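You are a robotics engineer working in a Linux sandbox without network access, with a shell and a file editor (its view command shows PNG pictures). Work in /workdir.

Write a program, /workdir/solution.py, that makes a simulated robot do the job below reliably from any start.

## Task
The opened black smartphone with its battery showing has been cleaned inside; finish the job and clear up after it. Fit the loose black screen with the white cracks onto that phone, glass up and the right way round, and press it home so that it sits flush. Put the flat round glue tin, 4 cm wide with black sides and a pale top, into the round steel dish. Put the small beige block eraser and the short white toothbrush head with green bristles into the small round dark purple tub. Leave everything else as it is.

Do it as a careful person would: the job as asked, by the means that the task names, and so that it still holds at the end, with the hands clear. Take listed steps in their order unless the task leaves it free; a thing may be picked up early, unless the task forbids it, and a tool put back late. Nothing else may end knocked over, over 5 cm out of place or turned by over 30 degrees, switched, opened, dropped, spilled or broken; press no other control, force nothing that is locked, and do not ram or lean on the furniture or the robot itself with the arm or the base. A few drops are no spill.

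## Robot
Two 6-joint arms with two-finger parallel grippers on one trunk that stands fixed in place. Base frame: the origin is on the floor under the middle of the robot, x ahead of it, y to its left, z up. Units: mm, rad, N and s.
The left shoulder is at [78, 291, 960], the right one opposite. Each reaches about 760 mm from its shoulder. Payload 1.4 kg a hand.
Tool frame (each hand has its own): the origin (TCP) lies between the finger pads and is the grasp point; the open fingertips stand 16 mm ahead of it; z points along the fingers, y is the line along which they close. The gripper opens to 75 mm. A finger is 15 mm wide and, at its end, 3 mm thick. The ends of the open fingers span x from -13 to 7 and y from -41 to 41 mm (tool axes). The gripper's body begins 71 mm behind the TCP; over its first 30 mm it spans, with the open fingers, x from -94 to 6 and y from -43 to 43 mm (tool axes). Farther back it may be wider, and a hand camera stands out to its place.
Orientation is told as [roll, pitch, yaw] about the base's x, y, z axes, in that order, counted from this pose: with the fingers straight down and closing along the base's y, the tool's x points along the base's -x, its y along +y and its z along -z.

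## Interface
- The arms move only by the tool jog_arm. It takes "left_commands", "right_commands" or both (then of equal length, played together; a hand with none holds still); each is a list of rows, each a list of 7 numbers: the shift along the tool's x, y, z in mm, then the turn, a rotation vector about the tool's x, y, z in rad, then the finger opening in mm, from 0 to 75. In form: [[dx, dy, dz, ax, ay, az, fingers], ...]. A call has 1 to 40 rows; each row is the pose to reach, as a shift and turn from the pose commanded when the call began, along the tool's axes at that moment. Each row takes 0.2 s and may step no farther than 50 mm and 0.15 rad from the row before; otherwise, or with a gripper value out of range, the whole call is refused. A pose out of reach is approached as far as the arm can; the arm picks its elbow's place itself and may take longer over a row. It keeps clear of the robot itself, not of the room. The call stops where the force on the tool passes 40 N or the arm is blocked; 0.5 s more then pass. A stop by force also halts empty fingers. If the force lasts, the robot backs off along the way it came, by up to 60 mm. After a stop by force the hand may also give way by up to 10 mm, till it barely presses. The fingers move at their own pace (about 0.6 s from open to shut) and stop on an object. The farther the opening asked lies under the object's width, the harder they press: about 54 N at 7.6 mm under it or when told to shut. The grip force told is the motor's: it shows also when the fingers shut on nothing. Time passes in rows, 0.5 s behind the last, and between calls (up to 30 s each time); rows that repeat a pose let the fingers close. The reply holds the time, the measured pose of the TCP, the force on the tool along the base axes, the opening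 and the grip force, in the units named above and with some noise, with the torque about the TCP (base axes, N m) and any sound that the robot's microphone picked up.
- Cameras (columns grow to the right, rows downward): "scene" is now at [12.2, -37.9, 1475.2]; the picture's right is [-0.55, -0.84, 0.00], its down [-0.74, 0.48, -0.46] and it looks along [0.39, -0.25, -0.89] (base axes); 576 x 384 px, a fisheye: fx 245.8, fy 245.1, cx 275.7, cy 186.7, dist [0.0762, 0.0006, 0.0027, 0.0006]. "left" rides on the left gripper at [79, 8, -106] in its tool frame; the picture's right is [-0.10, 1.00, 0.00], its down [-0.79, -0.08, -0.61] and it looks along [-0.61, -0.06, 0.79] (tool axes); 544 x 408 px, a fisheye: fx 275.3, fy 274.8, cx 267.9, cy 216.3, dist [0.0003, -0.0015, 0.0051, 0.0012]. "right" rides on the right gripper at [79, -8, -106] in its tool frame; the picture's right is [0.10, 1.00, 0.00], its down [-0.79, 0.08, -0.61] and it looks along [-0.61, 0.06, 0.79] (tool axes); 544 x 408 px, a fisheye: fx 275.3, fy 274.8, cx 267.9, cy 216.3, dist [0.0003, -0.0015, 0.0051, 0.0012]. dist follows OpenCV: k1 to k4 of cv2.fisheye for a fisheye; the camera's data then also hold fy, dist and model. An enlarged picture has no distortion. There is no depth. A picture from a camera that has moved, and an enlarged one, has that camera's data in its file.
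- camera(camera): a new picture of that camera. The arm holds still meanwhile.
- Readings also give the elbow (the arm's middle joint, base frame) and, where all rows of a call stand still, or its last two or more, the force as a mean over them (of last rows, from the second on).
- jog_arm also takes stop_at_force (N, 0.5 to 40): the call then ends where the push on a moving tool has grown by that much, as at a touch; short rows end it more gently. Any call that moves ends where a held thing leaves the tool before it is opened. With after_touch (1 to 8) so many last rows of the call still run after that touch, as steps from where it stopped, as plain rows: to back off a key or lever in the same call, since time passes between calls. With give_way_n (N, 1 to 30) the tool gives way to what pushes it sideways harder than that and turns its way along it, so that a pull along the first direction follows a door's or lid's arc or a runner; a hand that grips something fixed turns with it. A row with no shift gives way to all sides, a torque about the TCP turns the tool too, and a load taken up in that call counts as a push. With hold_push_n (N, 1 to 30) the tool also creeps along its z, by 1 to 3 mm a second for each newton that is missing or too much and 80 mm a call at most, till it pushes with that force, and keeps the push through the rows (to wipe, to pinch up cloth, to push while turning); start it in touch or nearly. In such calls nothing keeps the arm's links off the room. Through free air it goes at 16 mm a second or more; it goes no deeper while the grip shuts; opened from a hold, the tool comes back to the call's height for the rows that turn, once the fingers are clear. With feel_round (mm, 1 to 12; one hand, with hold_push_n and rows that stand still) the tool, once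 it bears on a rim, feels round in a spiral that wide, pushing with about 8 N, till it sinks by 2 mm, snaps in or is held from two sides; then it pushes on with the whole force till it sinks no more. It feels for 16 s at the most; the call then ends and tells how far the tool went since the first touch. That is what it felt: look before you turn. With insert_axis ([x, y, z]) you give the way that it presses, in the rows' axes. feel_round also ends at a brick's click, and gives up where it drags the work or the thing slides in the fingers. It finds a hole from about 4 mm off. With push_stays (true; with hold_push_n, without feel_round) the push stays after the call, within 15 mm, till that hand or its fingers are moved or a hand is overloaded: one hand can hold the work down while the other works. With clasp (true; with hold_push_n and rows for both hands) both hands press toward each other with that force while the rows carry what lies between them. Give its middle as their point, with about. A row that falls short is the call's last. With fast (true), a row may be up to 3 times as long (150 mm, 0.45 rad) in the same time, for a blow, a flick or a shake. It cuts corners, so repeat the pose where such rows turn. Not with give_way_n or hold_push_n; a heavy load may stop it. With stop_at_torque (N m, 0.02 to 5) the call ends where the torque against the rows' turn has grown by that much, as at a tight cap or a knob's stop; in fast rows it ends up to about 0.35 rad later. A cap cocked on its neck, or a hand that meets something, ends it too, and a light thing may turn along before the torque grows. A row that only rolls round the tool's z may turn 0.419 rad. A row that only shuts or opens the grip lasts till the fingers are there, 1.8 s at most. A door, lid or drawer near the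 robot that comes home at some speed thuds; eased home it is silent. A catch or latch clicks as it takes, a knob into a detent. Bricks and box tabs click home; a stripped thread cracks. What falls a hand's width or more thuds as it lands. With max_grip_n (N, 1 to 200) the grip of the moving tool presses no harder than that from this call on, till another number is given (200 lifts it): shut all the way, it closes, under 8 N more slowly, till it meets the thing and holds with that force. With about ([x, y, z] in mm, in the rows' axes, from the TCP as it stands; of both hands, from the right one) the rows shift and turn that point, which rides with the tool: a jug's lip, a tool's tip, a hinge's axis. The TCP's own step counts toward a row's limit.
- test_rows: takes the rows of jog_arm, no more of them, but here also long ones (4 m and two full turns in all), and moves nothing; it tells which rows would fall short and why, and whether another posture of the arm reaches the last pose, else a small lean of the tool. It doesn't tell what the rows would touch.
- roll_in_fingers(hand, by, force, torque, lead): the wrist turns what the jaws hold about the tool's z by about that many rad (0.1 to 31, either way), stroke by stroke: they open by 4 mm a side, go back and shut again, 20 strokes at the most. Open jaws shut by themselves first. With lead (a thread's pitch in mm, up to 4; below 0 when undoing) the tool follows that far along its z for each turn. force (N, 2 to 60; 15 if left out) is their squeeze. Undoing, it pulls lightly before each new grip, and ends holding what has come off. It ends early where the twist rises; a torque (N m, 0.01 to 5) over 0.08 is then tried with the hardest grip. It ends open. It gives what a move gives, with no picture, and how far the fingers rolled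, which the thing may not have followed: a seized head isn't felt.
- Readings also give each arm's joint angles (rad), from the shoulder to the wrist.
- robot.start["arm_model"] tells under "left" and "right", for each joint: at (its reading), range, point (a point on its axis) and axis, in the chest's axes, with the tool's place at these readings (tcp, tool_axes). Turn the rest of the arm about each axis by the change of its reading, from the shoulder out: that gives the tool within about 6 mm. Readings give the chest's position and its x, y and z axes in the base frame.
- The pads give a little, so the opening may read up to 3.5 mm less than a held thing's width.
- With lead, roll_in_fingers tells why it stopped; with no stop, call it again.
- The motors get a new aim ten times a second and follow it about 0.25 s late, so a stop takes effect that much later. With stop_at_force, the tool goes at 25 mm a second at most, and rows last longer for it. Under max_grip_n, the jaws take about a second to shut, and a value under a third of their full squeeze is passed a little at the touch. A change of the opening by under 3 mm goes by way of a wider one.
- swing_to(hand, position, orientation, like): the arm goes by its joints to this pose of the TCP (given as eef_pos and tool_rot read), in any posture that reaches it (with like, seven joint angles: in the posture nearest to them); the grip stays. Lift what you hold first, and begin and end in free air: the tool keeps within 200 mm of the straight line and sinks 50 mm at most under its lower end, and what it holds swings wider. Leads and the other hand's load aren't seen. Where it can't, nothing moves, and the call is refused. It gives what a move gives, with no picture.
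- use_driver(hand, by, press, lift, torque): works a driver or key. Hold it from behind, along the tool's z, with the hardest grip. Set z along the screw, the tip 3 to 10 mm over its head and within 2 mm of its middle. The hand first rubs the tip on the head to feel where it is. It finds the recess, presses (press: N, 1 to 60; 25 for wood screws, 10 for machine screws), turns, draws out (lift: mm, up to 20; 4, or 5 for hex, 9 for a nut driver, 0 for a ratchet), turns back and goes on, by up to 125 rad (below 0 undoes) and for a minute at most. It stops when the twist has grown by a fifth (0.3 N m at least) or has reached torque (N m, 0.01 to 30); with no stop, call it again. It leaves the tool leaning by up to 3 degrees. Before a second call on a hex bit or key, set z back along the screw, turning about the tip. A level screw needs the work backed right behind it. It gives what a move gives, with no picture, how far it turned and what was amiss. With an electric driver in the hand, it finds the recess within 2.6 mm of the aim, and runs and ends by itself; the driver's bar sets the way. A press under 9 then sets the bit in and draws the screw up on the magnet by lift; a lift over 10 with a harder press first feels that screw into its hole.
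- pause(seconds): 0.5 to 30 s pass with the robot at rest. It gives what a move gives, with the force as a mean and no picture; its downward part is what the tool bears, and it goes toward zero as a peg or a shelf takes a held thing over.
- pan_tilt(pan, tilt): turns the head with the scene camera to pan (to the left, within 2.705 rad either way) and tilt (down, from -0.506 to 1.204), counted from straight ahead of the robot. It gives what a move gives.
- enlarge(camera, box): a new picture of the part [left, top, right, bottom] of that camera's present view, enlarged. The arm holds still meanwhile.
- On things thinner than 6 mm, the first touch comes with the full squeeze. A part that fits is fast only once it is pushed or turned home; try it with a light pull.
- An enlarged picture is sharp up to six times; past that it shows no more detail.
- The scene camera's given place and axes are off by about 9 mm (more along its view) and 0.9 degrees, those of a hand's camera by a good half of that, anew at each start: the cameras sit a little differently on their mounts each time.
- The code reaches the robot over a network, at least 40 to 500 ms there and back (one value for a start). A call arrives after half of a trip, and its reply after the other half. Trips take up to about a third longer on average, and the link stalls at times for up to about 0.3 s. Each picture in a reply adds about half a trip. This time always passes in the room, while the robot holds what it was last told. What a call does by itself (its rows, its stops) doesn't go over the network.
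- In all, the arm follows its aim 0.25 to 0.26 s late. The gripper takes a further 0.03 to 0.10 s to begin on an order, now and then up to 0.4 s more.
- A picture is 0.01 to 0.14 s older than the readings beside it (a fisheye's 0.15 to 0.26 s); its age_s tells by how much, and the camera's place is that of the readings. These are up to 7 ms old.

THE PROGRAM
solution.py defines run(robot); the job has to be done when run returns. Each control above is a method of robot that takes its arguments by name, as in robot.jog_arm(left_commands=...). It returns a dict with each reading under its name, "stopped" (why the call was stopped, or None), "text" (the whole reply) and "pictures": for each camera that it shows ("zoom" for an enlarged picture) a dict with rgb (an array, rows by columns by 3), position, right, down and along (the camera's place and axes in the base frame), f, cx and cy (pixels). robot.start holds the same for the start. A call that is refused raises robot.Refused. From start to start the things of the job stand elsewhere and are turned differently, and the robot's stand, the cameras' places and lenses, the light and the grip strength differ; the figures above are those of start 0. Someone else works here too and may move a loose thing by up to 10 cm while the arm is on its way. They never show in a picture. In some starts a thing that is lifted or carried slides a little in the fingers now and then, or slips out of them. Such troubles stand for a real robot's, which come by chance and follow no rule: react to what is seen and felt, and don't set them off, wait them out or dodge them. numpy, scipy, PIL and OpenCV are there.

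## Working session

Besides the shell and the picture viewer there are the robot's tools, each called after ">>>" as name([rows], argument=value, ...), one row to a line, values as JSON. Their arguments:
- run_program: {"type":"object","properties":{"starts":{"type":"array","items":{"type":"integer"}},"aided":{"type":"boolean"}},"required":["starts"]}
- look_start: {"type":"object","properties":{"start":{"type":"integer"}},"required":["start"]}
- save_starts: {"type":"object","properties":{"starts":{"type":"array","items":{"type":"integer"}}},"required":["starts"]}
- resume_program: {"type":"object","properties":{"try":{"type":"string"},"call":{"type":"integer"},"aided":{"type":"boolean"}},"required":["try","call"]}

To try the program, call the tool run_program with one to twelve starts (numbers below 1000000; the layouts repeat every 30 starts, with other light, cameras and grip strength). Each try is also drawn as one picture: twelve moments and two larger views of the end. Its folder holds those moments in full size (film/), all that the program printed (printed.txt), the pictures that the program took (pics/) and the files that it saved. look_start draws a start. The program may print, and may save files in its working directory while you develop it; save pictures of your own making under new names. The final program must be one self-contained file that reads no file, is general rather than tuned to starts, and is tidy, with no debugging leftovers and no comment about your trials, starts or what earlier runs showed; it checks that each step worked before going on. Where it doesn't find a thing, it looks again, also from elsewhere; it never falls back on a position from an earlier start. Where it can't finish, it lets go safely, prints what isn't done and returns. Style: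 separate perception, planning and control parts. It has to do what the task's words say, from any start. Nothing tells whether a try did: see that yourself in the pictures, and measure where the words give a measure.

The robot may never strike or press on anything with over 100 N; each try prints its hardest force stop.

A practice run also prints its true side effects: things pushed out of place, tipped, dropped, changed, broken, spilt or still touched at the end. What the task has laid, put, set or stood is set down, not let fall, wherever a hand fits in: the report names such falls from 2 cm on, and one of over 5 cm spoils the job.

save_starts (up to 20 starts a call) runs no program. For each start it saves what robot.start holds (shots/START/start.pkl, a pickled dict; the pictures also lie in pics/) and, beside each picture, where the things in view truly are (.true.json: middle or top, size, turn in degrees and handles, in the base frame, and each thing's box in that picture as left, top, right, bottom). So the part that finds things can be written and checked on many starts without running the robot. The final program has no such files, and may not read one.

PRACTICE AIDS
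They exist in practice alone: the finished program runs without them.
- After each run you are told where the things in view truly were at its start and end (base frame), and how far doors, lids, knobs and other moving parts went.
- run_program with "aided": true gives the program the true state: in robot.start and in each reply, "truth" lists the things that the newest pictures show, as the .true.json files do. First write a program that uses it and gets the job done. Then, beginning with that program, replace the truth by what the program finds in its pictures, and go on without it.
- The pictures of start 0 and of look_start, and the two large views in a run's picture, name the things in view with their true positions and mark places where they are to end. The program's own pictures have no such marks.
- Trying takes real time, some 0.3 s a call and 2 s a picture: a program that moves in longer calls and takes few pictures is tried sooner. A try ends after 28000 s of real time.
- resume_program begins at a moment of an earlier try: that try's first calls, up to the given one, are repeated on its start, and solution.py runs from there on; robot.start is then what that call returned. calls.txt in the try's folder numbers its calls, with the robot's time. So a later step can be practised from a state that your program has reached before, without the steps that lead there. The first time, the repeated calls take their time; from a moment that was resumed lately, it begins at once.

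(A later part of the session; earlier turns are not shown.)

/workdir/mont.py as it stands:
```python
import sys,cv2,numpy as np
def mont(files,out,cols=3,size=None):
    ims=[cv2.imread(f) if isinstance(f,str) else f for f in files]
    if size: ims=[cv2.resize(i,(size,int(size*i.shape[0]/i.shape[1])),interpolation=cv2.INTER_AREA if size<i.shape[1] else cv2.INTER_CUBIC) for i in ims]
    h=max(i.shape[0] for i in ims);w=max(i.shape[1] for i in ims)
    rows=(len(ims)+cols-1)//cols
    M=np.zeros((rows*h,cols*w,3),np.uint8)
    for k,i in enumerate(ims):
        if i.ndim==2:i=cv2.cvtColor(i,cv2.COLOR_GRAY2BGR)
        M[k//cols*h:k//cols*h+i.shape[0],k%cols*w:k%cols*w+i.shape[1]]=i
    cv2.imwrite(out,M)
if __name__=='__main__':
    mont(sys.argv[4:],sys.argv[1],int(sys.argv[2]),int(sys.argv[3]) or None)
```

```bash
cd /workdir && cat parts/p5_arm.py parts/p6_plan.py
```

```text
# ======================================================================
# Planning: the arm's reach
# ======================================================================

class Arm:
    """Kinematics of one arm, from the model that the robot gives at the start."""

    def __init__(self, start, side):
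        model = start["arm_model"][side]
        self.used = [i for i, (low, high) in enumerate(model["range"]) if high > low]
        chest = pose(Rotation.from_matrix(np.array(start["chest axes"]).T).as_matrix(), start["chest position"])
        self.at = np.array(model["at"])[self.used]
        self.limits = np.array(model["range"])[self.used]
        self.points = apply(chest, np.array(model["point"])[self.used])
        axes = np.array(model["axis"])[self.used] @ chest[:3, :3].T
        self.axes = axes / np.linalg.norm(axes, axis=1, keepdims=True)
        self.tool = chest @ pose(Rotation.from_matrix(np.array(model["tool_axes"]).T).as_matrix(), model["tcp"])

    def adjusted(self, offsets, frame):
        """The arm with joints that read off by offsets, in a shifted frame; its elbow never stretches out."""
        arm = copy.copy(self)
        arm.at, arm.tool = self.at - offsets, frame @ self.tool
        arm.points, arm.axes = apply(frame, self.points), self.axes @ frame[:3, :3].T
        arm.limits = self.limits.copy()
        arm.limits[2, 0] = 0.42
        return arm

    def _chain(self, joints):
        rotation, shift, axes, points = np.eye(3), np.zeros(3), [], []
        for axis, point, angle in zip(self.axes, self.points, joints - self.at):
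            axes.append(rotation @ axis)
            points.append(rotation @ point + shift)
            rotation = rotation @ turn(axis * angle)
            shift = points[-1] - rotation @ point
        return pose(rotation, shift) @ self.tool, np.array(axes), np.array(points)

    def forward(self, joints):
        return self._chain(joints)[0]

    def jacobian(self, joints, lever):
        """The tool's pose, and how it shifts and turns (times lever) with each joint."""
        frame, axes, points = self._chain(joints)
        return frame, np.vstack([np.cross(axes, frame[:3, 3] - points).T, lever * axes.T])

    def solve(self, goal, seed=None):
        """Joint angles for a tool pose, and how far they fall short of it in mm."""
        if seed is None:
            away = goal[:3, 3] - self.points[0]
            seed = [np.arctan2(away[1], away[0]) * self.axes[0, 2], 0.7, 1.3, 1.0, np.pi / 2, 0.0]
        joints, short = np.array(seed, float), np.inf
        for _ in range(40):
            frame, jacobian = self.jacobian(joints, 200)
            miss = np.r_[goal[:3, 3] - frame[:3, 3], 200 * turn_vector(goal[:3, :3] @ frame[:3, :3].T)]
            short, before = np.linalg.norm(miss), short
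            if short < 0.005 or abs(before - short) < 1e-3 * short:
                break
            change = np.linalg.solve(jacobian.T @ jacobian + 16 * np.eye(6), jacobian.T @ miss)
            joints = np.clip(joints + change * min(1, 0.4 / np.abs(change).max()), *self.limits.T)
        return joints, short

    def ease(self, goal):
        """How far the joints stay from their ends at a pose, in rad; below 0 if it is out of reach."""
        joints, short = self.solve(goal)
        if short > 0.5:
            return -1.0
        return float(np.min([joints - self.limits[:, 0], self.limits[:, 1] - joints]))


class Calibration:
    """Learns from sightings of the tool how an arm's readings and the map are off."""

    MIDDLE = pose(None, (500, 0, MAT))
    SPREAD = np.array([0.012, 0.012, 0.006, 0.06, 0.04, 0.05, 18, 12, 8, 0.008, 0.015, 0.008])
    NOISE = np.array([1.3, 1.3, 1.0, 0.005, 0.005, 0.005])

    def __init__(self, nominal):
        self.nominal, self.fixes, self.errors = nominal, [], np.zeros(12)
        self.arm = self._arm(self.errors)

    def _arm(self, errors):
        return self.nominal.adjusted(errors[:6], self.MIDDLE @ step(errors[6:]) @ inverse(self.MIDDLE))

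    def _misses(self, errors):
        arm, misses = self._arm(errors), [errors / self.SPREAD]
        for joints, tool in self.fixes:
            frame = arm.forward(joints)
            misses.append(np.r_[tool[:3, 3] - frame[:3, 3], turn_vector(tool[:3, :3] @ frame[:3, :3].T)] / self.NOISE)
        return np.concatenate(misses)

    def add(self, joints, tool):
        self.fixes.append((joints, tool))
        self.errors = least_squares(self._misses, self.errors, x_scale=self.SPREAD, loss="soft_l1", f_scale=2.5).x
        self.arm = self._arm(self.errors)


# ======================================================================
# Planning: grips, releases and ways that keep clear of things
# ======================================================================

TOE, CAMERA = np.array([6.0, 0.0, 16.0]), np.array([79.0, 0.0, -106.0])


def grid(xs, ys, zs):
    return np.stack(np.meshgrid(xs, ys, zs), axis=-1).reshape(-1, 3)


def gripper_points(opening):
    """Points on the fingers, the gripper's body and its camera, in the tool's axes."""
    depths = np.array([16, 13, 10, 6, 2, -3, -8, -13, -19, -26, -35, -45])
    back = np.interp(-depths, [-z for _, z in FINGER_BACK], [x for x, _ in FINGER_BACK])
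    thick = np.interp(-depths, [-z for _, z in FINGER_SIDE], [y for y, _ in FINGER_SIDE])
    parts = [grid([-94, -45, 6], [-43, 0, 43], [-71]), grid([66, 92], [-22, 0, 22], [-93, -119]), grid([25, 45], [-15, 15], [-95])]
    for side in (1, -1):
        for x, y in ((FINGER_FRONT, 0), (FINGER_FRONT, thick), (back, 1.5), ((back + FINGER_FRONT) / 2, 0.75 * thick)):
            parts.append(np.stack(np.broadcast_arrays(x, side * (opening / 2 + y), depths), axis=1))
    return np.vstack(parts)


class Obstacles:
    """What stands on the bench, as upright solids: a distance in the plan and a height for each."""

    def __init__(self, survey, without):
        self.solids = {}
        for name, frame in survey.things.items():
            if name != without:
                self.put(name, frame)
        self.tones = survey.tones
        clutter = self.tones.bench < 0.5
        if without in survey.things:
            clutter &= self._shape(without, survey.things[without])(self.tones.points) > 4
        clutter = cv2.morphologyEx(clutter.astype(np.uint8), cv2.MORPH_OPEN, np.ones((3, 3)))
        self.free = cv2.distanceTransform(1 - clutter, cv2.DIST_L2, 3) * self.tones.grain

    def put(self, name, frame):
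        top = {"phone": 2, "screen": 1, "brush": 10, "eraser": 6, "dish": 4}.get(name, 1)
        self.solids[name] = self._shape(name, frame), frame[2, 3] + top

    @staticmethod
    def _shape(name, frame):
        def outside(points):
            x, y, _ = np.moveaxis(apply(inverse(frame), points), -1, 0)
            if name in ("phone", "screen"):
                return box_distance(x, y, *PHONE_SIZE)
            if name == "brush":
                return np.minimum(box_distance(x, y, BRUSH_LENGTH, BRUSH_NECK), box_distance(x - 18, y, 30, 14))
            middle, half = {"tin": (0, TIN_WIDTH / 2), "eraser": (0, 15), "tub": (TUB_RADIUS - 1.5, 1.5),
                            "dish": (DISH_RADIUS - 5, 6)}[name]
            return np.abs(np.hypot(x, y) - middle) - half
        return outside

    @staticmethod
    def _gap(beside, above):
        return np.hypot(np.maximum(beside, 0), np.maximum(above, 0)) + np.minimum(np.maximum(beside, above), 0)

    def clearance(self, points):
        """The least distance of points from the known things; the last axis but one lists the points."""
        gaps = [self._gap(shape(points), points[..., 2] - top).min(axis=-1) for shape, top in self.solids.values()]
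        return np.min(gaps, axis=0) if gaps else np.full(points.shape[:-2], 50.0)

    def clutter_clearance(self, points):
        """The least distance of points from the small things that lie about, taken to be low."""
        u, v = self.tones.cells(points).T
        beside = map_coordinates(self.free, [v, u], order=1, mode="nearest")
        return float(self._gap(beside, points[:, 2] - MAT - 6).min())

    def lift(self, points, margin):
        """How far points have to be raised to pass over everything."""
        needs = [np.max((top + margin - points[:, 2])[shape(points) < 1.5 * margin], initial=0)
                 for shape, top in self.solids.values()]
        return max([MAT + 8 + margin - points[:, 2].min(), 0] + needs)

    def way(self, start, goal, points, margin=9.0):
        """Poses that carry points, given in the tool's axes, low over the bench from start to goal."""
        count = int(distance(start, goal) / 12) + 2
        frames = [between(start, goal, part) for part in np.linspace(0, 1, count)]
        needs = np.array([self.lift(apply(frame, points), margin) for frame in frames])
        steps = np.abs(np.subtract.outer(np.arange(count), np.arange(count)))
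        return [raised(frame, lift) for frame, lift in zip(frames, np.max(needs - 8 * steps, axis=1))]


@dataclass
class Item:
    """A small thing to put away. Its places count from the pose that its finder gives."""

    name: str
    holder: str
    body: np.ndarray      # points on its surface
    width: float          # across the grip
    opening: float        # of the fingers on their way down
    depth: float          # of the fingertips below its pose
    holds: tuple          # where along its x it may be gripped
    dip: float            # how far its far end is lowered to go into the holder
    span: float           # how far from its expected place a hand's camera seeks it
    rises: tuple          # at which heights beside the expected one
    noise: tuple          # the finder's error along and across it


def drum(width, height):
    return np.vstack([Outline.ellipse(width, width, 16).points - [0, 0, z] for z in (0, height)])


BRUSH_BODY = np.vstack([grid(np.linspace(-31, 3, 8), [-3.5, 3.5], [-3.5, 3.5]), grid([7, 19, 31], [-6, 6], [-3.5, 9])])
ITEMS = [
    Item("tin", "dish", drum(TIN_WIDTH, TIN_HEIGHT), width=TIN_WIDTH, opening=55, depth=8.5, holds=(0,), dip=0.0,
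         span=50, rises=(0, -3, 3, 7), noise=(0.8, 0.8)),
    Item("eraser", "tub", drum(ERASER_WIDTH + 3, ERASER_HEIGHT), width=ERASER_WIDTH, opening=33, depth=4.5, holds=(0,),
         dip=0.0, span=40, rises=(0,), noise=(0.5, 0.5)),
    Item("brush", "tub", BRUSH_BODY, width=BRUSH_NECK, opening=18, depth=3.5, holds=(-2, -7), dip=0.62,
         span=55, rises=(0,), noise=(2.5, 0.5)),
]
HOLDER_DEPTHS = {"dish": DISH_RIM - DISH_FLOOR, "tub": TUB_RIM - TUB_FLOOR}
SPARE_OPENING = 9.0


@dataclass
class Transfer:
    """How one arm takes an item and sets it into its holder; the poses count from those things' places."""

    side: str
    place: np.ndarray
    deeper: float
    hold: float
    grip_yaw: float
    grip_tilt: float
    release: np.ndarray
    merit: float


def grip_pose(item, frame, hold, yaw, tilt):
    """The tool's pose for a grip; yaw counts from the item's own."""
    rotation = pointing(yaw_of(frame) + yaw, tilt)
    return pose(rotation, apply(frame, [hold, 0, -item.depth]) - rotation @ TOE)


def look_height(tilt):
    """How far above a grip the hand hovers so that its camera looks down steeply enough."""
    ahead, _, height = pointing(0, tilt) @ (CAMERA - TOE)
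    return max(26.0, 0.72 * abs(ahead) - height)


def outward(arm, frame):
    """The heading from an arm's shoulder to a pose."""
    away = frame[:3, 3] - arm.points[0]
    return float(np.arctan2(away[1], away[0]))


def reach_merit(arm, goal):
    ease = min(arm.ease(goal), arm.ease(raised(goal, 60)) + 0.05)
    return min(ease, 0.25) / 0.25 if ease > 0.07 else -np.inf


def best_grip(arm, item, frame, tilt, obstacles):
    """(merit, hold, yaw) of the best grip at a tilt."""
    ahead = outward(arm, frame) - yaw_of(frame)
    yaws = (0, np.pi) if item.dip else ahead + np.linspace(-1.2, 1.2, 13)
    fingers, options = gripper_points(item.opening), []
    for hold, yaw in itertools.product(item.holds, yaws):
        goal = grip_pose(item, frame, hold, yaw, tilt)
        points = apply(goal, fingers)
        clear = obstacles.clearance(points)
        sight_lines = np.linspace(apply(raised(goal, look_height(tilt)), CAMERA), apply(frame, item.body[item.body[:, 2] >= 0]), 14)[:-2]
        merit = (min(clear, 12) / 6 + min(obstacles.clutter_clearance(points), 5) / 5 - 0.6 * abs(wrap(yaw - ahead))
                 - 0.8 * (1 - np.cos(yaw + yaw_of(frame)))
                 + min(obstacles.clearance(sight_lines.reshape(-1, 3)), 10) / 3)
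        options.append((merit if clear > 1 else -np.inf, hold, yaw))
    reachable = [(merit + reach_merit(arm, grip_pose(item, frame, hold, yaw, tilt)), hold, yaw)
                 for merit, hold, yaw in sorted(options, reverse=True)[:6] if merit > -np.inf]
    return max(reachable, default=(-np.inf, 0, 0))


def best_release(arm, item, held, tilt, holder, obstacles):
    """(merit, tool pose) of the best way to set down what was gripped at a tilt; held is in the tool's axes."""
    points = np.vstack([gripper_points(item.width + SPARE_OPENING), held])
    span = 22 if item.holder == "dish" else 12
    best = (-np.inf, None)
    for turned, change in itertools.product((0, -0.4, 0.4), (0, 0.12) if item.dip else (0, 0.15, -0.15, 0.3, -0.3)):
        yaw = outward(arm, holder) + turned
        rotation = pointing(yaw, tilt - item.dip + change)
        floor = holder[2, 3] - HOLDER_DEPTHS[item.holder] - (held @ rotation.T)[:, 2].min()
        offsets = grid(np.linspace(-span, span, 13), [0], [1.0, 4.0, 8.0, 12.0])
        middle = rotation @ (held.max(axis=0) + held.min(axis=0)) / 2
        places = np.r_[(holder[:3, 3] - middle)[:2], floor] + offsets @ turn([0, 0, yaw]).T
        clear = obstacles.clearance(places[:, None] + points @ rotation.T)
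        wanted = -15 if item.holder == "dish" else 0
        merits = np.minimum(clear, 6) / 2 - offsets[:, 2] / 10 - np.abs(offsets[:, 0] - wanted) / 40
        choice = np.argmax(merits)
        merit = merits[choice] - 1.2 * abs(change) - abs(turned)
        if clear[choice] > 0.5 and merit + 1 > best[0]:
            goal = pose(rotation, places[choice])
            best = max(best, (merit + reach_merit(arm, goal), goal), key=lambda option: option[0])
    return best


def plan_transfer(arms, item, survey, obstacles, failed):
    """The best way to put an item away with either arm, or None.

    Ways like those that failed at the same place count less, and the fingers go deeper after them.
    """
    frame, holder = survey.things[item.name], survey.things[item.holder]
    failed, plans = [plan for plan in failed if apart(plan.place, frame) < 10], []
    for (side, arm), tilt in itertools.product(arms.items(), (0.2, 0.35, 0.5, 0.6, 0.7, 0.78)):
        merit, hold, yaw = best_grip(arm, item, frame, tilt, obstacles)
        if merit > -np.inf and tilt >= item.dip - 0.15:
            held = apply(inverse(grip_pose(item, frame, hold, yaw, tilt)) @ frame, item.body)
            more, release = best_release(arm, item, held, tilt, holder, obstacles)
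            if more > -np.inf:
                merit += more - tilt - sum(plan.side == side and abs(plan.grip_tilt - tilt) < 0.05 for plan in failed)
                plans.append(Transfer(side, frame, min(len(failed), 2), hold, yaw, tilt, inverse(holder) @ release, merit))
    return max(plans, key=lambda plan: plan.merit, default=None)


def over(frame, height, along=0.0, tilt=0.0):
    """The tool's pose with its fingertips at a height over a phone or screen, closing across it."""
    rotation = pointing(0, tilt)
    return frame @ pose(rotation, np.array([along, 0, height]) - rotation @ [6 * np.sign(tilt), 0, 16])


def plan_fitting(arms, screen, phone):
    """(side, end, tilt) for taking the screen to the phone; end turns their poses to the gripper's heading."""
    plans = []
    for tilt in (0.0, 0.2, 0.4):
        for (side, arm), yaw in itertools.product(arms.items(), (0, np.pi)):
            end = level(0, 0, 0, yaw)
            merit = min(reach_merit(arm, over(frame @ end, 0, tilt=tilt)) for frame in (screen, phone))
            if merit > -np.inf:
                plans.append((merit + 0.1 * min(arm.ease(over(phone @ end, 0, tilt=tilt)), 1) - 3 * tilt, (side, end, tilt)))
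    return max(plans, key=lambda plan: plan[0], default=(0, None))[1]


def resting(screen, phone):
    """The pose in which the screen lies at its place in the plan: on the mat, on the phone, or leaning on it."""
    flat = laid_flat(screen, 0)
    points = grid(np.linspace(-75, 75, 51), np.linspace(-33, 33, 34), [0])
    floor = np.where(box_distance(*apply(inverse(phone) @ flat, points).T[:2], *PHONE_SIZE) < 0, PHONE_TOP + 2, SCREEN_TOP)
    ahead, aside, height = linprog([0, 0, 1], -(points + [0, 0, 1]), -floor, bounds=(None, None)).x
    return flat @ pose(turn([aside, -ahead, 0]), (0, 0, height))


def lookouts(arm):
    """Poses high over the bench from which a hand's camera sees much of it."""
    side = np.sign(arm.points[0, 1])
    places = [pose(None, (x, side * y, MAT + 170)) for x, y in ((400, 140), (340, 40), (430, 250))]
    return [pose(pointing(0.6 * outward(arm, place)), place[:3, 3]) for place in places]
```

```bash
cd /workdir && cat parts/p7_hand.py parts/x_debug.py dev.py
```

```text
# ======================================================================
# Control: one hand
# ======================================================================

OPEN = 75.0


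class Halted(Exception):
    """A move ended early, because something was in the way or a held thing was lost."""


class Hand:
    """Moves one hand in the map's frame, making up for its joints' friction and its readings' errors."""

    SLACK = np.array([3.0, 12.0, 2.0, 1.0, 3.0, 5.0]) / 1000
    PARKED = np.array([0.0, -0.35, 1.40, 1.35, np.pi / 2, 0.0])

    def __init__(self, robot, side):
        self.robot, self.side = robot, side
        self.nominal = Arm(robot.start, side)
        self.calibration = Calibration(self.nominal)
        self.reply = robot.start
        self.opening = OPEN
        self.snaps = 0
        self.command, self.aim_known = self.joints(), True
        self.sag = np.zeros(6)
        self.shift, self.twist = np.zeros(3), np.eye(3)
        self.mount = inverse(self.reading()) @ View(robot.start["pictures"][side]).pose

    @property
    def arm(self):
        return self.calibration.arm

    def reading(self):
        rotation = Rotation.from_euler("xyz", self.reply[self.side + "_tool_rot"]).as_matrix() @ DOWN
        return pose(rotation, self.reply[self.side + "_eef_pos"])

    def joints(self):
        return self.nominal.solve(self.reading(), np.array(self.reply[self.side + "_joint angles"])[self.nominal.used])[0]

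    def width(self):
        return self.reply[self.side + "_width"]

    def pose(self):
        """Where the tool is: the calibrated arm's pose, plus what the last sighting nearby added to that."""
        modelled = self.arm.forward(self.joints())
        return pose(self.twist @ modelled[:3, :3], modelled[:3, 3] + self.shift)

    def as_modelled(self, goal):
        return pose(self.twist.T @ goal[:3, :3], goal[:3, 3] - self.shift)

    def is_at(self, tool):
        """Takes note of where the tool has been seen to be."""
        self.calibration.add(self.joints(), tool)
        modelled = self.arm.forward(self.joints())
        self.shift, self.twist = tool[:3, 3] - modelled[:3, 3], tool[:3, :3] @ modelled[:3, :3].T

    def leave_place(self):
        """Drops the part of the correction that holds only near the last sighting."""
        self.shift, self.twist = np.zeros(3), np.eye(3)

    def _call(self, control, **arguments):
        try:
            reply = control(**arguments)
        except self.robot.Refused as refusal:
            raise Halted(f"the robot refused: {refusal}") from refusal
        self.snaps += any("heard" in line and "snap" in line for line in reply["text"].splitlines())
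        return reply

    def _play(self, commands, **options):
        """Sends joint commands as rows, one for each."""
        for first in range(0, len(commands), 40):
            part = commands[first:first + 40]
            origin = inverse(self.nominal.forward(self.command))
            frames = [origin @ self.nominal.forward(joints) for joints in part]
            rows = [[*map(float, f[:3, 3]), *map(float, turn_vector(f[:3, :3])), float(self.opening)] for f in frames]
            self.reply = self._call(self.robot.jog_arm, **{self.side + "_commands": rows}, **options)
            self.command = part[-1]
            TRACE(self)  #dbg
            if self.reply["stopped"]:
                self.command, self.aim_known = self.joints() + self.sag, False
                raise Halted(str(self.reply["stopped"]))

    def _follow(self, path, learn=0.3, rest=3):
        """Runs along joint angles, leading each joint by its slack in the way that it turns, and lets them come to rest."""
        start = self.joints()
        way, commands = np.zeros(6), []
        for before, joints in zip([start] + path, path):
            way = np.clip(way + (joints - before) / 0.003, -1, 1)
            commands.append(np.clip(joints + self.sag + way * self.SLACK, *self.nominal.limits.T))
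        self._play(self._in_rows(commands) + commands[-1:] * rest)
        self.sag += learn * np.clip(path[-1] - self.joints(), -0.01, 0.01)

    def _in_rows(self, commands):
        """Fills in commands so that no row steps too far."""
        rows = []
        for before, after in zip([self.command] + commands, commands):
            gap = inverse(self.nominal.forward(before)) @ self.nominal.forward(after)
            count = 1 + int(max(np.linalg.norm(gap[:3, 3]) / 42, np.linalg.norm(turn_vector(gap[:3, :3])) / 0.125,
                                np.abs(after - before).max() / 0.1))
            rows += [before + (after - before) * (i + 1) / count for i in range(count)]
        return rows

    @staticmethod
    def _eased(count):
        return (1 - np.cos(np.pi * np.arange(1, count + 1) / count)) / 2

    def move(self, *goals, pace=25.0, learn=0.3, tolerance=15.0):
        """Goes straight from pose to pose, at about pace mm a row."""
        frames = [self.as_modelled(goal) for goal in (self.pose(), *goals)]
        marks = np.cumsum([0] + [distance(a, b) + 1e-6 for a, b in zip(frames, frames[1:])])
        path, joints = [], self.joints()
        for mark in marks[-1] * self._eased(int(marks[-1] / pace) + 2):
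            leg = min(np.searchsorted(marks, mark), len(goals)) - 1
            part = (mark - marks[leg]) / (marks[leg + 1] - marks[leg])
            joints, short = self.arm.solve(between(frames[leg], frames[leg + 1], part), joints)
            if short > tolerance:
                raise Halted("out of reach")
            path.append(joints)
        self._follow(path, learn)

    def rise(self, height, pace=8.0):
        self.move(raised(self.pose(), height), pace=pace, learn=0, tolerance=np.inf)

    def miss(self, goal):
        """How far the tool is from a pose, as a shift and turn in the goal's axes."""
        gap = inverse(goal) @ self.pose()
        return np.r_[gap[:3, 3], turn_vector(gap[:3, :3])]

    def nudge(self, goal, learn=0.2, rows=1):
        """One small step towards a pose; the shoulder, which moves in jerks, is left still where that will do."""
        joints, goal = self.joints(), self.as_modelled(goal)
        frame, jacobian = self.arm.jacobian(joints, 60)
        miss = np.r_[goal[:3, 3] - frame[:3, 3], 60 * turn_vector(goal[:3, :3] @ frame[:3, :3].T)]
        change = np.linalg.solve(jacobian.T @ jacobian + np.eye(6), jacobian.T @ miss)
        if abs(change[1]) < 0.008:
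            jacobian[:, 1] = 0
            change = np.linalg.solve(jacobian.T @ jacobian + 100 * np.eye(6), jacobian.T @ miss)
        self._follow([joints + change * (i + 1) / rows for i in range(rows)], learn, rest=2)

    def settle(self, goal, within=1.0, pace=25.0, tries=8):
        """Goes to a pose and corrects till the readings agree with it, within so many mm along each axis."""
        if np.linalg.norm(self.miss(goal) * [1, 1, 1, 150, 150, 150]) > 7:
            self.move(goal, pace=pace)
        for _ in range(tries):
            miss = np.abs(self.miss(goal))
            if np.all(miss[:3] < within) and np.all(miss[3:] < np.mean(within) / 60):
                return
            self.nudge(goal)

    def swing(self, *postures):
        """Goes by the joints through postures, in free air."""
        path, start = [], self.joints()
        for posture in postures:
            count = int(np.abs(posture - start).max() / 0.06) + 2
            path += [start + (posture - start) * part for part in self._eased(count)]
            start = posture
        self._follow(path)

    def fingers(self, opening, force=None, rows=3):
        self.opening = opening
        self._play([self.command] * rows, **({} if force is None else {"max_grip_n": force}))

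    def park(self):
        """Draws the hand up and back to its shoulder, then turns the arm straight ahead."""
        self.swing(np.r_[self.joints()[0], self.PARKED[1:]], self.PARKED)
        self.leave_place()
        if not self.aim_known:
            goal = self.nominal.forward(self.PARKED)
            self.reply = self._call(self.robot.swing_to, hand=self.side, position=goal[:3, 3].tolist(),
                                    orientation=Rotation.from_matrix(goal[:3, :3] @ DOWN).as_euler("xyz").tolist())
            self.command, self.aim_known, self.sag = self.PARKED, True, np.zeros(6)

    def withdraw(self):
        """Rises straight out of the work and parks; where the way is blocked, it rises higher first."""
        for clear in (85, 130, 180):
            try:
                height = MAT + clear - self.pose()[2, 3]
                if height > 0:
                    self.rise(height, pace=12)
                return self.park()
            except Halted as reason:
                print("The way back is blocked:", reason)

    def reach_out(self, goal):
        """Leaves the parked posture for a pose above the bench."""
        joints = self.arm.solve(goal)[0]
        self.swing(np.r_[joints[0], self.PARKED[1:]], joints)

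    def picture(self, held=()):
        """A picture without the gripper and the thing whose points, in the tool's axes, are given."""
        return self._placed(self._call(self.robot.camera, camera=self.side)["pictures"][self.side], held)

    def located_picture(self, bench_map):
        """A picture from which the hand also learns where it truly is."""
        view = self.picture()
        camera = bench_map.locate(view, rough=not self.calibration.fixes)
        if camera is not None:
            self.is_at(camera @ inverse(self.mount))
            view.pose = camera
            SAY('  cal', self.side, np.degrees(self.calibration.errors[:6]), self.calibration.errors[6:9], 'left', self.shift)  #dbg
        return view

    def enlarged(self, wide, points):
        """An enlarged picture of the part of a wide view that shows some points."""
        reply = self._call(self.robot.enlarge, camera=self.side, box=box_round(wide, points, 12))
        view = self._placed(reply["pictures"]["zoom"], ())
        view.pose = wide.pose
        return view

    def _placed(self, picture, held):
        view = View(picture)
        view.pose = self.pose() @ self.mount
        blank_gripper(view, self.mount, self.width())
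        if len(held):
            blank(view, apply(inverse(self.mount), held), 1)
        return view

    def get_ready(self):
        """Draws back from wherever it starts, parks, and finds its camera's place."""
        drawn_back = self.pose()
        drawn_back[0, 3] = min(drawn_back[0, 3], 200)
        try:
            self.move(drawn_back)
        except Halted as reason:
            print("Could not draw back:", reason)
        self.withdraw()
        self.find_mount()

    def find_mount(self):
        """Finds where the camera sits on the hand from the outline of its fingers."""
        sightings = []
        for opening in (36.0, OPEN):
            self.fingers(opening, rows=4)
            view = View(self._call(self.robot.enlarge, camera=self.side, box=[150, 130, 390, 370])["pictures"]["zoom"])
            view.pose = self.mount
            sightings.append((view, finger_outline(opening)))
        tool, share = fit_outline(sightings, np.eye(4), [5, 5, 5, 0.007, 0.007, 0.007], (14, 8, 4, 2, 1), brightness)
        self.mount = inverse(tool) @ self.mount
        KEEP('fing', self.side, sightings, share)  #dbg
        SAY('calib', round(share, 2), self.mount[:3, 3])  #dbg


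def box_round(wide, points, margin):
    """The square part of a view that shows some points."""
    pixels = wide.project(points)
    height, width = wide.usable.shape
    half = min(np.ptp(pixels, axis=0).max() / 2 + margin, height / 2)
    u, v = np.clip((pixels.min(axis=0) + pixels.max(axis=0)) / 2, half, [width - half, height - half])
    return [int(u - half), int(v - half), int(u + half), int(v + half)]


import pickle
np.set_printoptions(precision=2,suppress=True,linewidth=200)
LOG=[];JOINTS=[]
def _plain(a):
    if isinstance(a,View): return {'_view':{k:(v.copy() if hasattr(v,'copy') else v) for k,v in a.__dict__.items()}}
    if isinstance(a,(list,tuple)): return [_plain(x) for x in a]
    if isinstance(a,dict): return {k:_plain(x) for k,x in a.items()}
    if isinstance(a,np.ndarray): return a.copy()
    if isinstance(a,(str,int,float,bool,type(None),np.generic)): return a
    return None
def KEEP(*a):
    LOG.append(_plain(a))
def TRACE(h):
    r=h.reply
    JOINTS.append((h.side,h.command.copy(),h.joints(),h.sag.copy(),r[h.side+'_ft_force'],np.array(r[h.side+'_joint angles'])[h.nominal.used],h.reading(),h.nominal.forward(h.command),r[h.side+'_wrist_torque']))
    extra=[l for l in r['text'].split('\n') if not l.startswith(('clock','left_','right_','chest','head pan')) and 'joints allow' not in l]
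    if extra or r['stopped']: SAY('!!',r['clock'],r['stopped'],extra)
def DUMP():
    pickle.dump((LOG,JOINTS),open('log.pkl','wb'))
def six(T): return np.r_[T[:3,3],np.degrees(turn_vector(T[:3,:3]))]
def truth(r,*names):
    return [(t['name'][-6:],t.get('centre'),t.get('yaw'),t.get('tilt'),t.get('foot_top_z')) for t in r.get('truth',[]) if t['name'] in names]

NAMES={'phone':'cracked phone','screen':'cracked screen','tin':'UV glue tin','eraser':'rubber eraser','brush':'toothbrush head','tub':'screw tub','dish':'steel parts dish'}
LINES=[]
def SAY(*a):
    LINES.append(' '.join(str(np.round(x,1)) if isinstance(x,np.ndarray) else str(x) for x in a))
def TR(h,*names):
    r=h.reply
    if 'truth' not in r: return ''
    t1=[]
    if not all(any(x['name']==NAMES[n] for x in r['truth']) for n in names): t1=h.robot.camera(camera='scene').get('truth',[])
    t={x['name']:x for x in list(h.reply.get('truth',[]))+list(t1)}
    return ' '.join('%s=%s'%(n,(t[NAMES[n]].get('centre'),t[NAMES[n]].get('yaw'),t[NAMES[n]].get('tilt'),t[NAMES[n]].get('foot_top_z')) if NAMES[n] in t else None) for n in names).replace('.0','')
def SURVEY(s):
    SAY('SURVEY',*['%s %s'%(n,np.round(np.r_[F[:3,3],np.degrees(yaw_of(F))]).astype(int)) for n,F in s.things.items()])
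    SAY('  scores',*[('%s %.2f'%(k[1],k[3]) if k[0]=='find' else 'slab %s %.2f/%.2f'%tuple(k[1:])) for k in LOG[max(i for i,k in enumerate(LOG) if k[0]=='tiles'):] if k[0] in('find','slab')])
_run=run
def run(robot):
    try: _run(robot)
    finally:
        DUMP();open('say.txt','w').write('\n'.join(LINES)+'\n')
import glob,pickle,sys,time
KEPT=[]
def KEEP(*a): KEPT.append(a)
def SAY(*a): print(*a)
for _f in sorted(glob.glob('/workdir/parts/p[0-9]*.py')): exec(compile(open(_f).read(),_f,'exec'))
from mont import mont
np.set_printoptions(precision=3,suppress=True,linewidth=200)
rpy=lambda r:Rotation.from_euler('xyz',r).as_matrix()@DOWN
tool=lambda r,h:pose(rpy(r[h+'_tool_rot']),r[h+'_eef_pos'])
six=lambda T:np.r_[T[:3,3],np.degrees(turn_vector(T[:3,:3]))]
def draw(view,pts,im=None,col=(0,0,255),k=1):
    if im is None: im=cv2.resize(view.rgb[...,::-1].copy(),None,fx=k,fy=k,interpolation=cv2.INTER_CUBIC)
    for u,v in view.project(pts):
        if abs(u)<5000 and abs(v)<5000: cv2.circle(im,(int(((u+.5)*k-.5)*16),int(((v+.5)*k-.5)*16)),10,col,-1,cv2.LINE_AA,4)
    return im
def calib(log,h):
    vs=[]
    for hh,r,z in log['fing']:
        if hh==h:
            v=View(z);v.pose=vs[0][0].pose if vs else inverse(tool(r,h))@v.pose
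            if r[h+'_width']>30: vs.append((v,finger_outline(r[h+'_width'])))
    F,sh=fit_outline(vs,np.eye(4),np.array([5,5,5,.007,.007,.007]),(12,7,3,1.5,.8),brightness)
    return inverse(F)@vs[0][0].pose,sh
def box_outline(frame,eye,L,W,H,c):
    o=Outline.rectangle(L,W,c);e=apply(inverse(frame),eye)
    o.points[np.sum((e-o.points)*o.outward,1)>0,2]=-H
    return o
def _back(a):
    if isinstance(a,dict) and '_view' in a:
        v=View.__new__(View);v.__dict__.update(a['_view']);return v
    if isinstance(a,list): return [_back(x) for x in a]
    if isinstance(a,dict): return {k:_back(x) for k,x in a.items()}
    return a
def getlog(run):
    L,J=pickle.load(open((glob.glob('/workdir/runs/%s/log.pkl'%run)+glob.glob('/workdir/runs/%s*/log.pkl'%run))[0],'rb'));return _back(L),J
def bgr(v,g=1.0):
    a=np.clip(v.rgb,0,255)[...,::-1]
    return (255*(a/255.)**g).astype(np.uint8)
```

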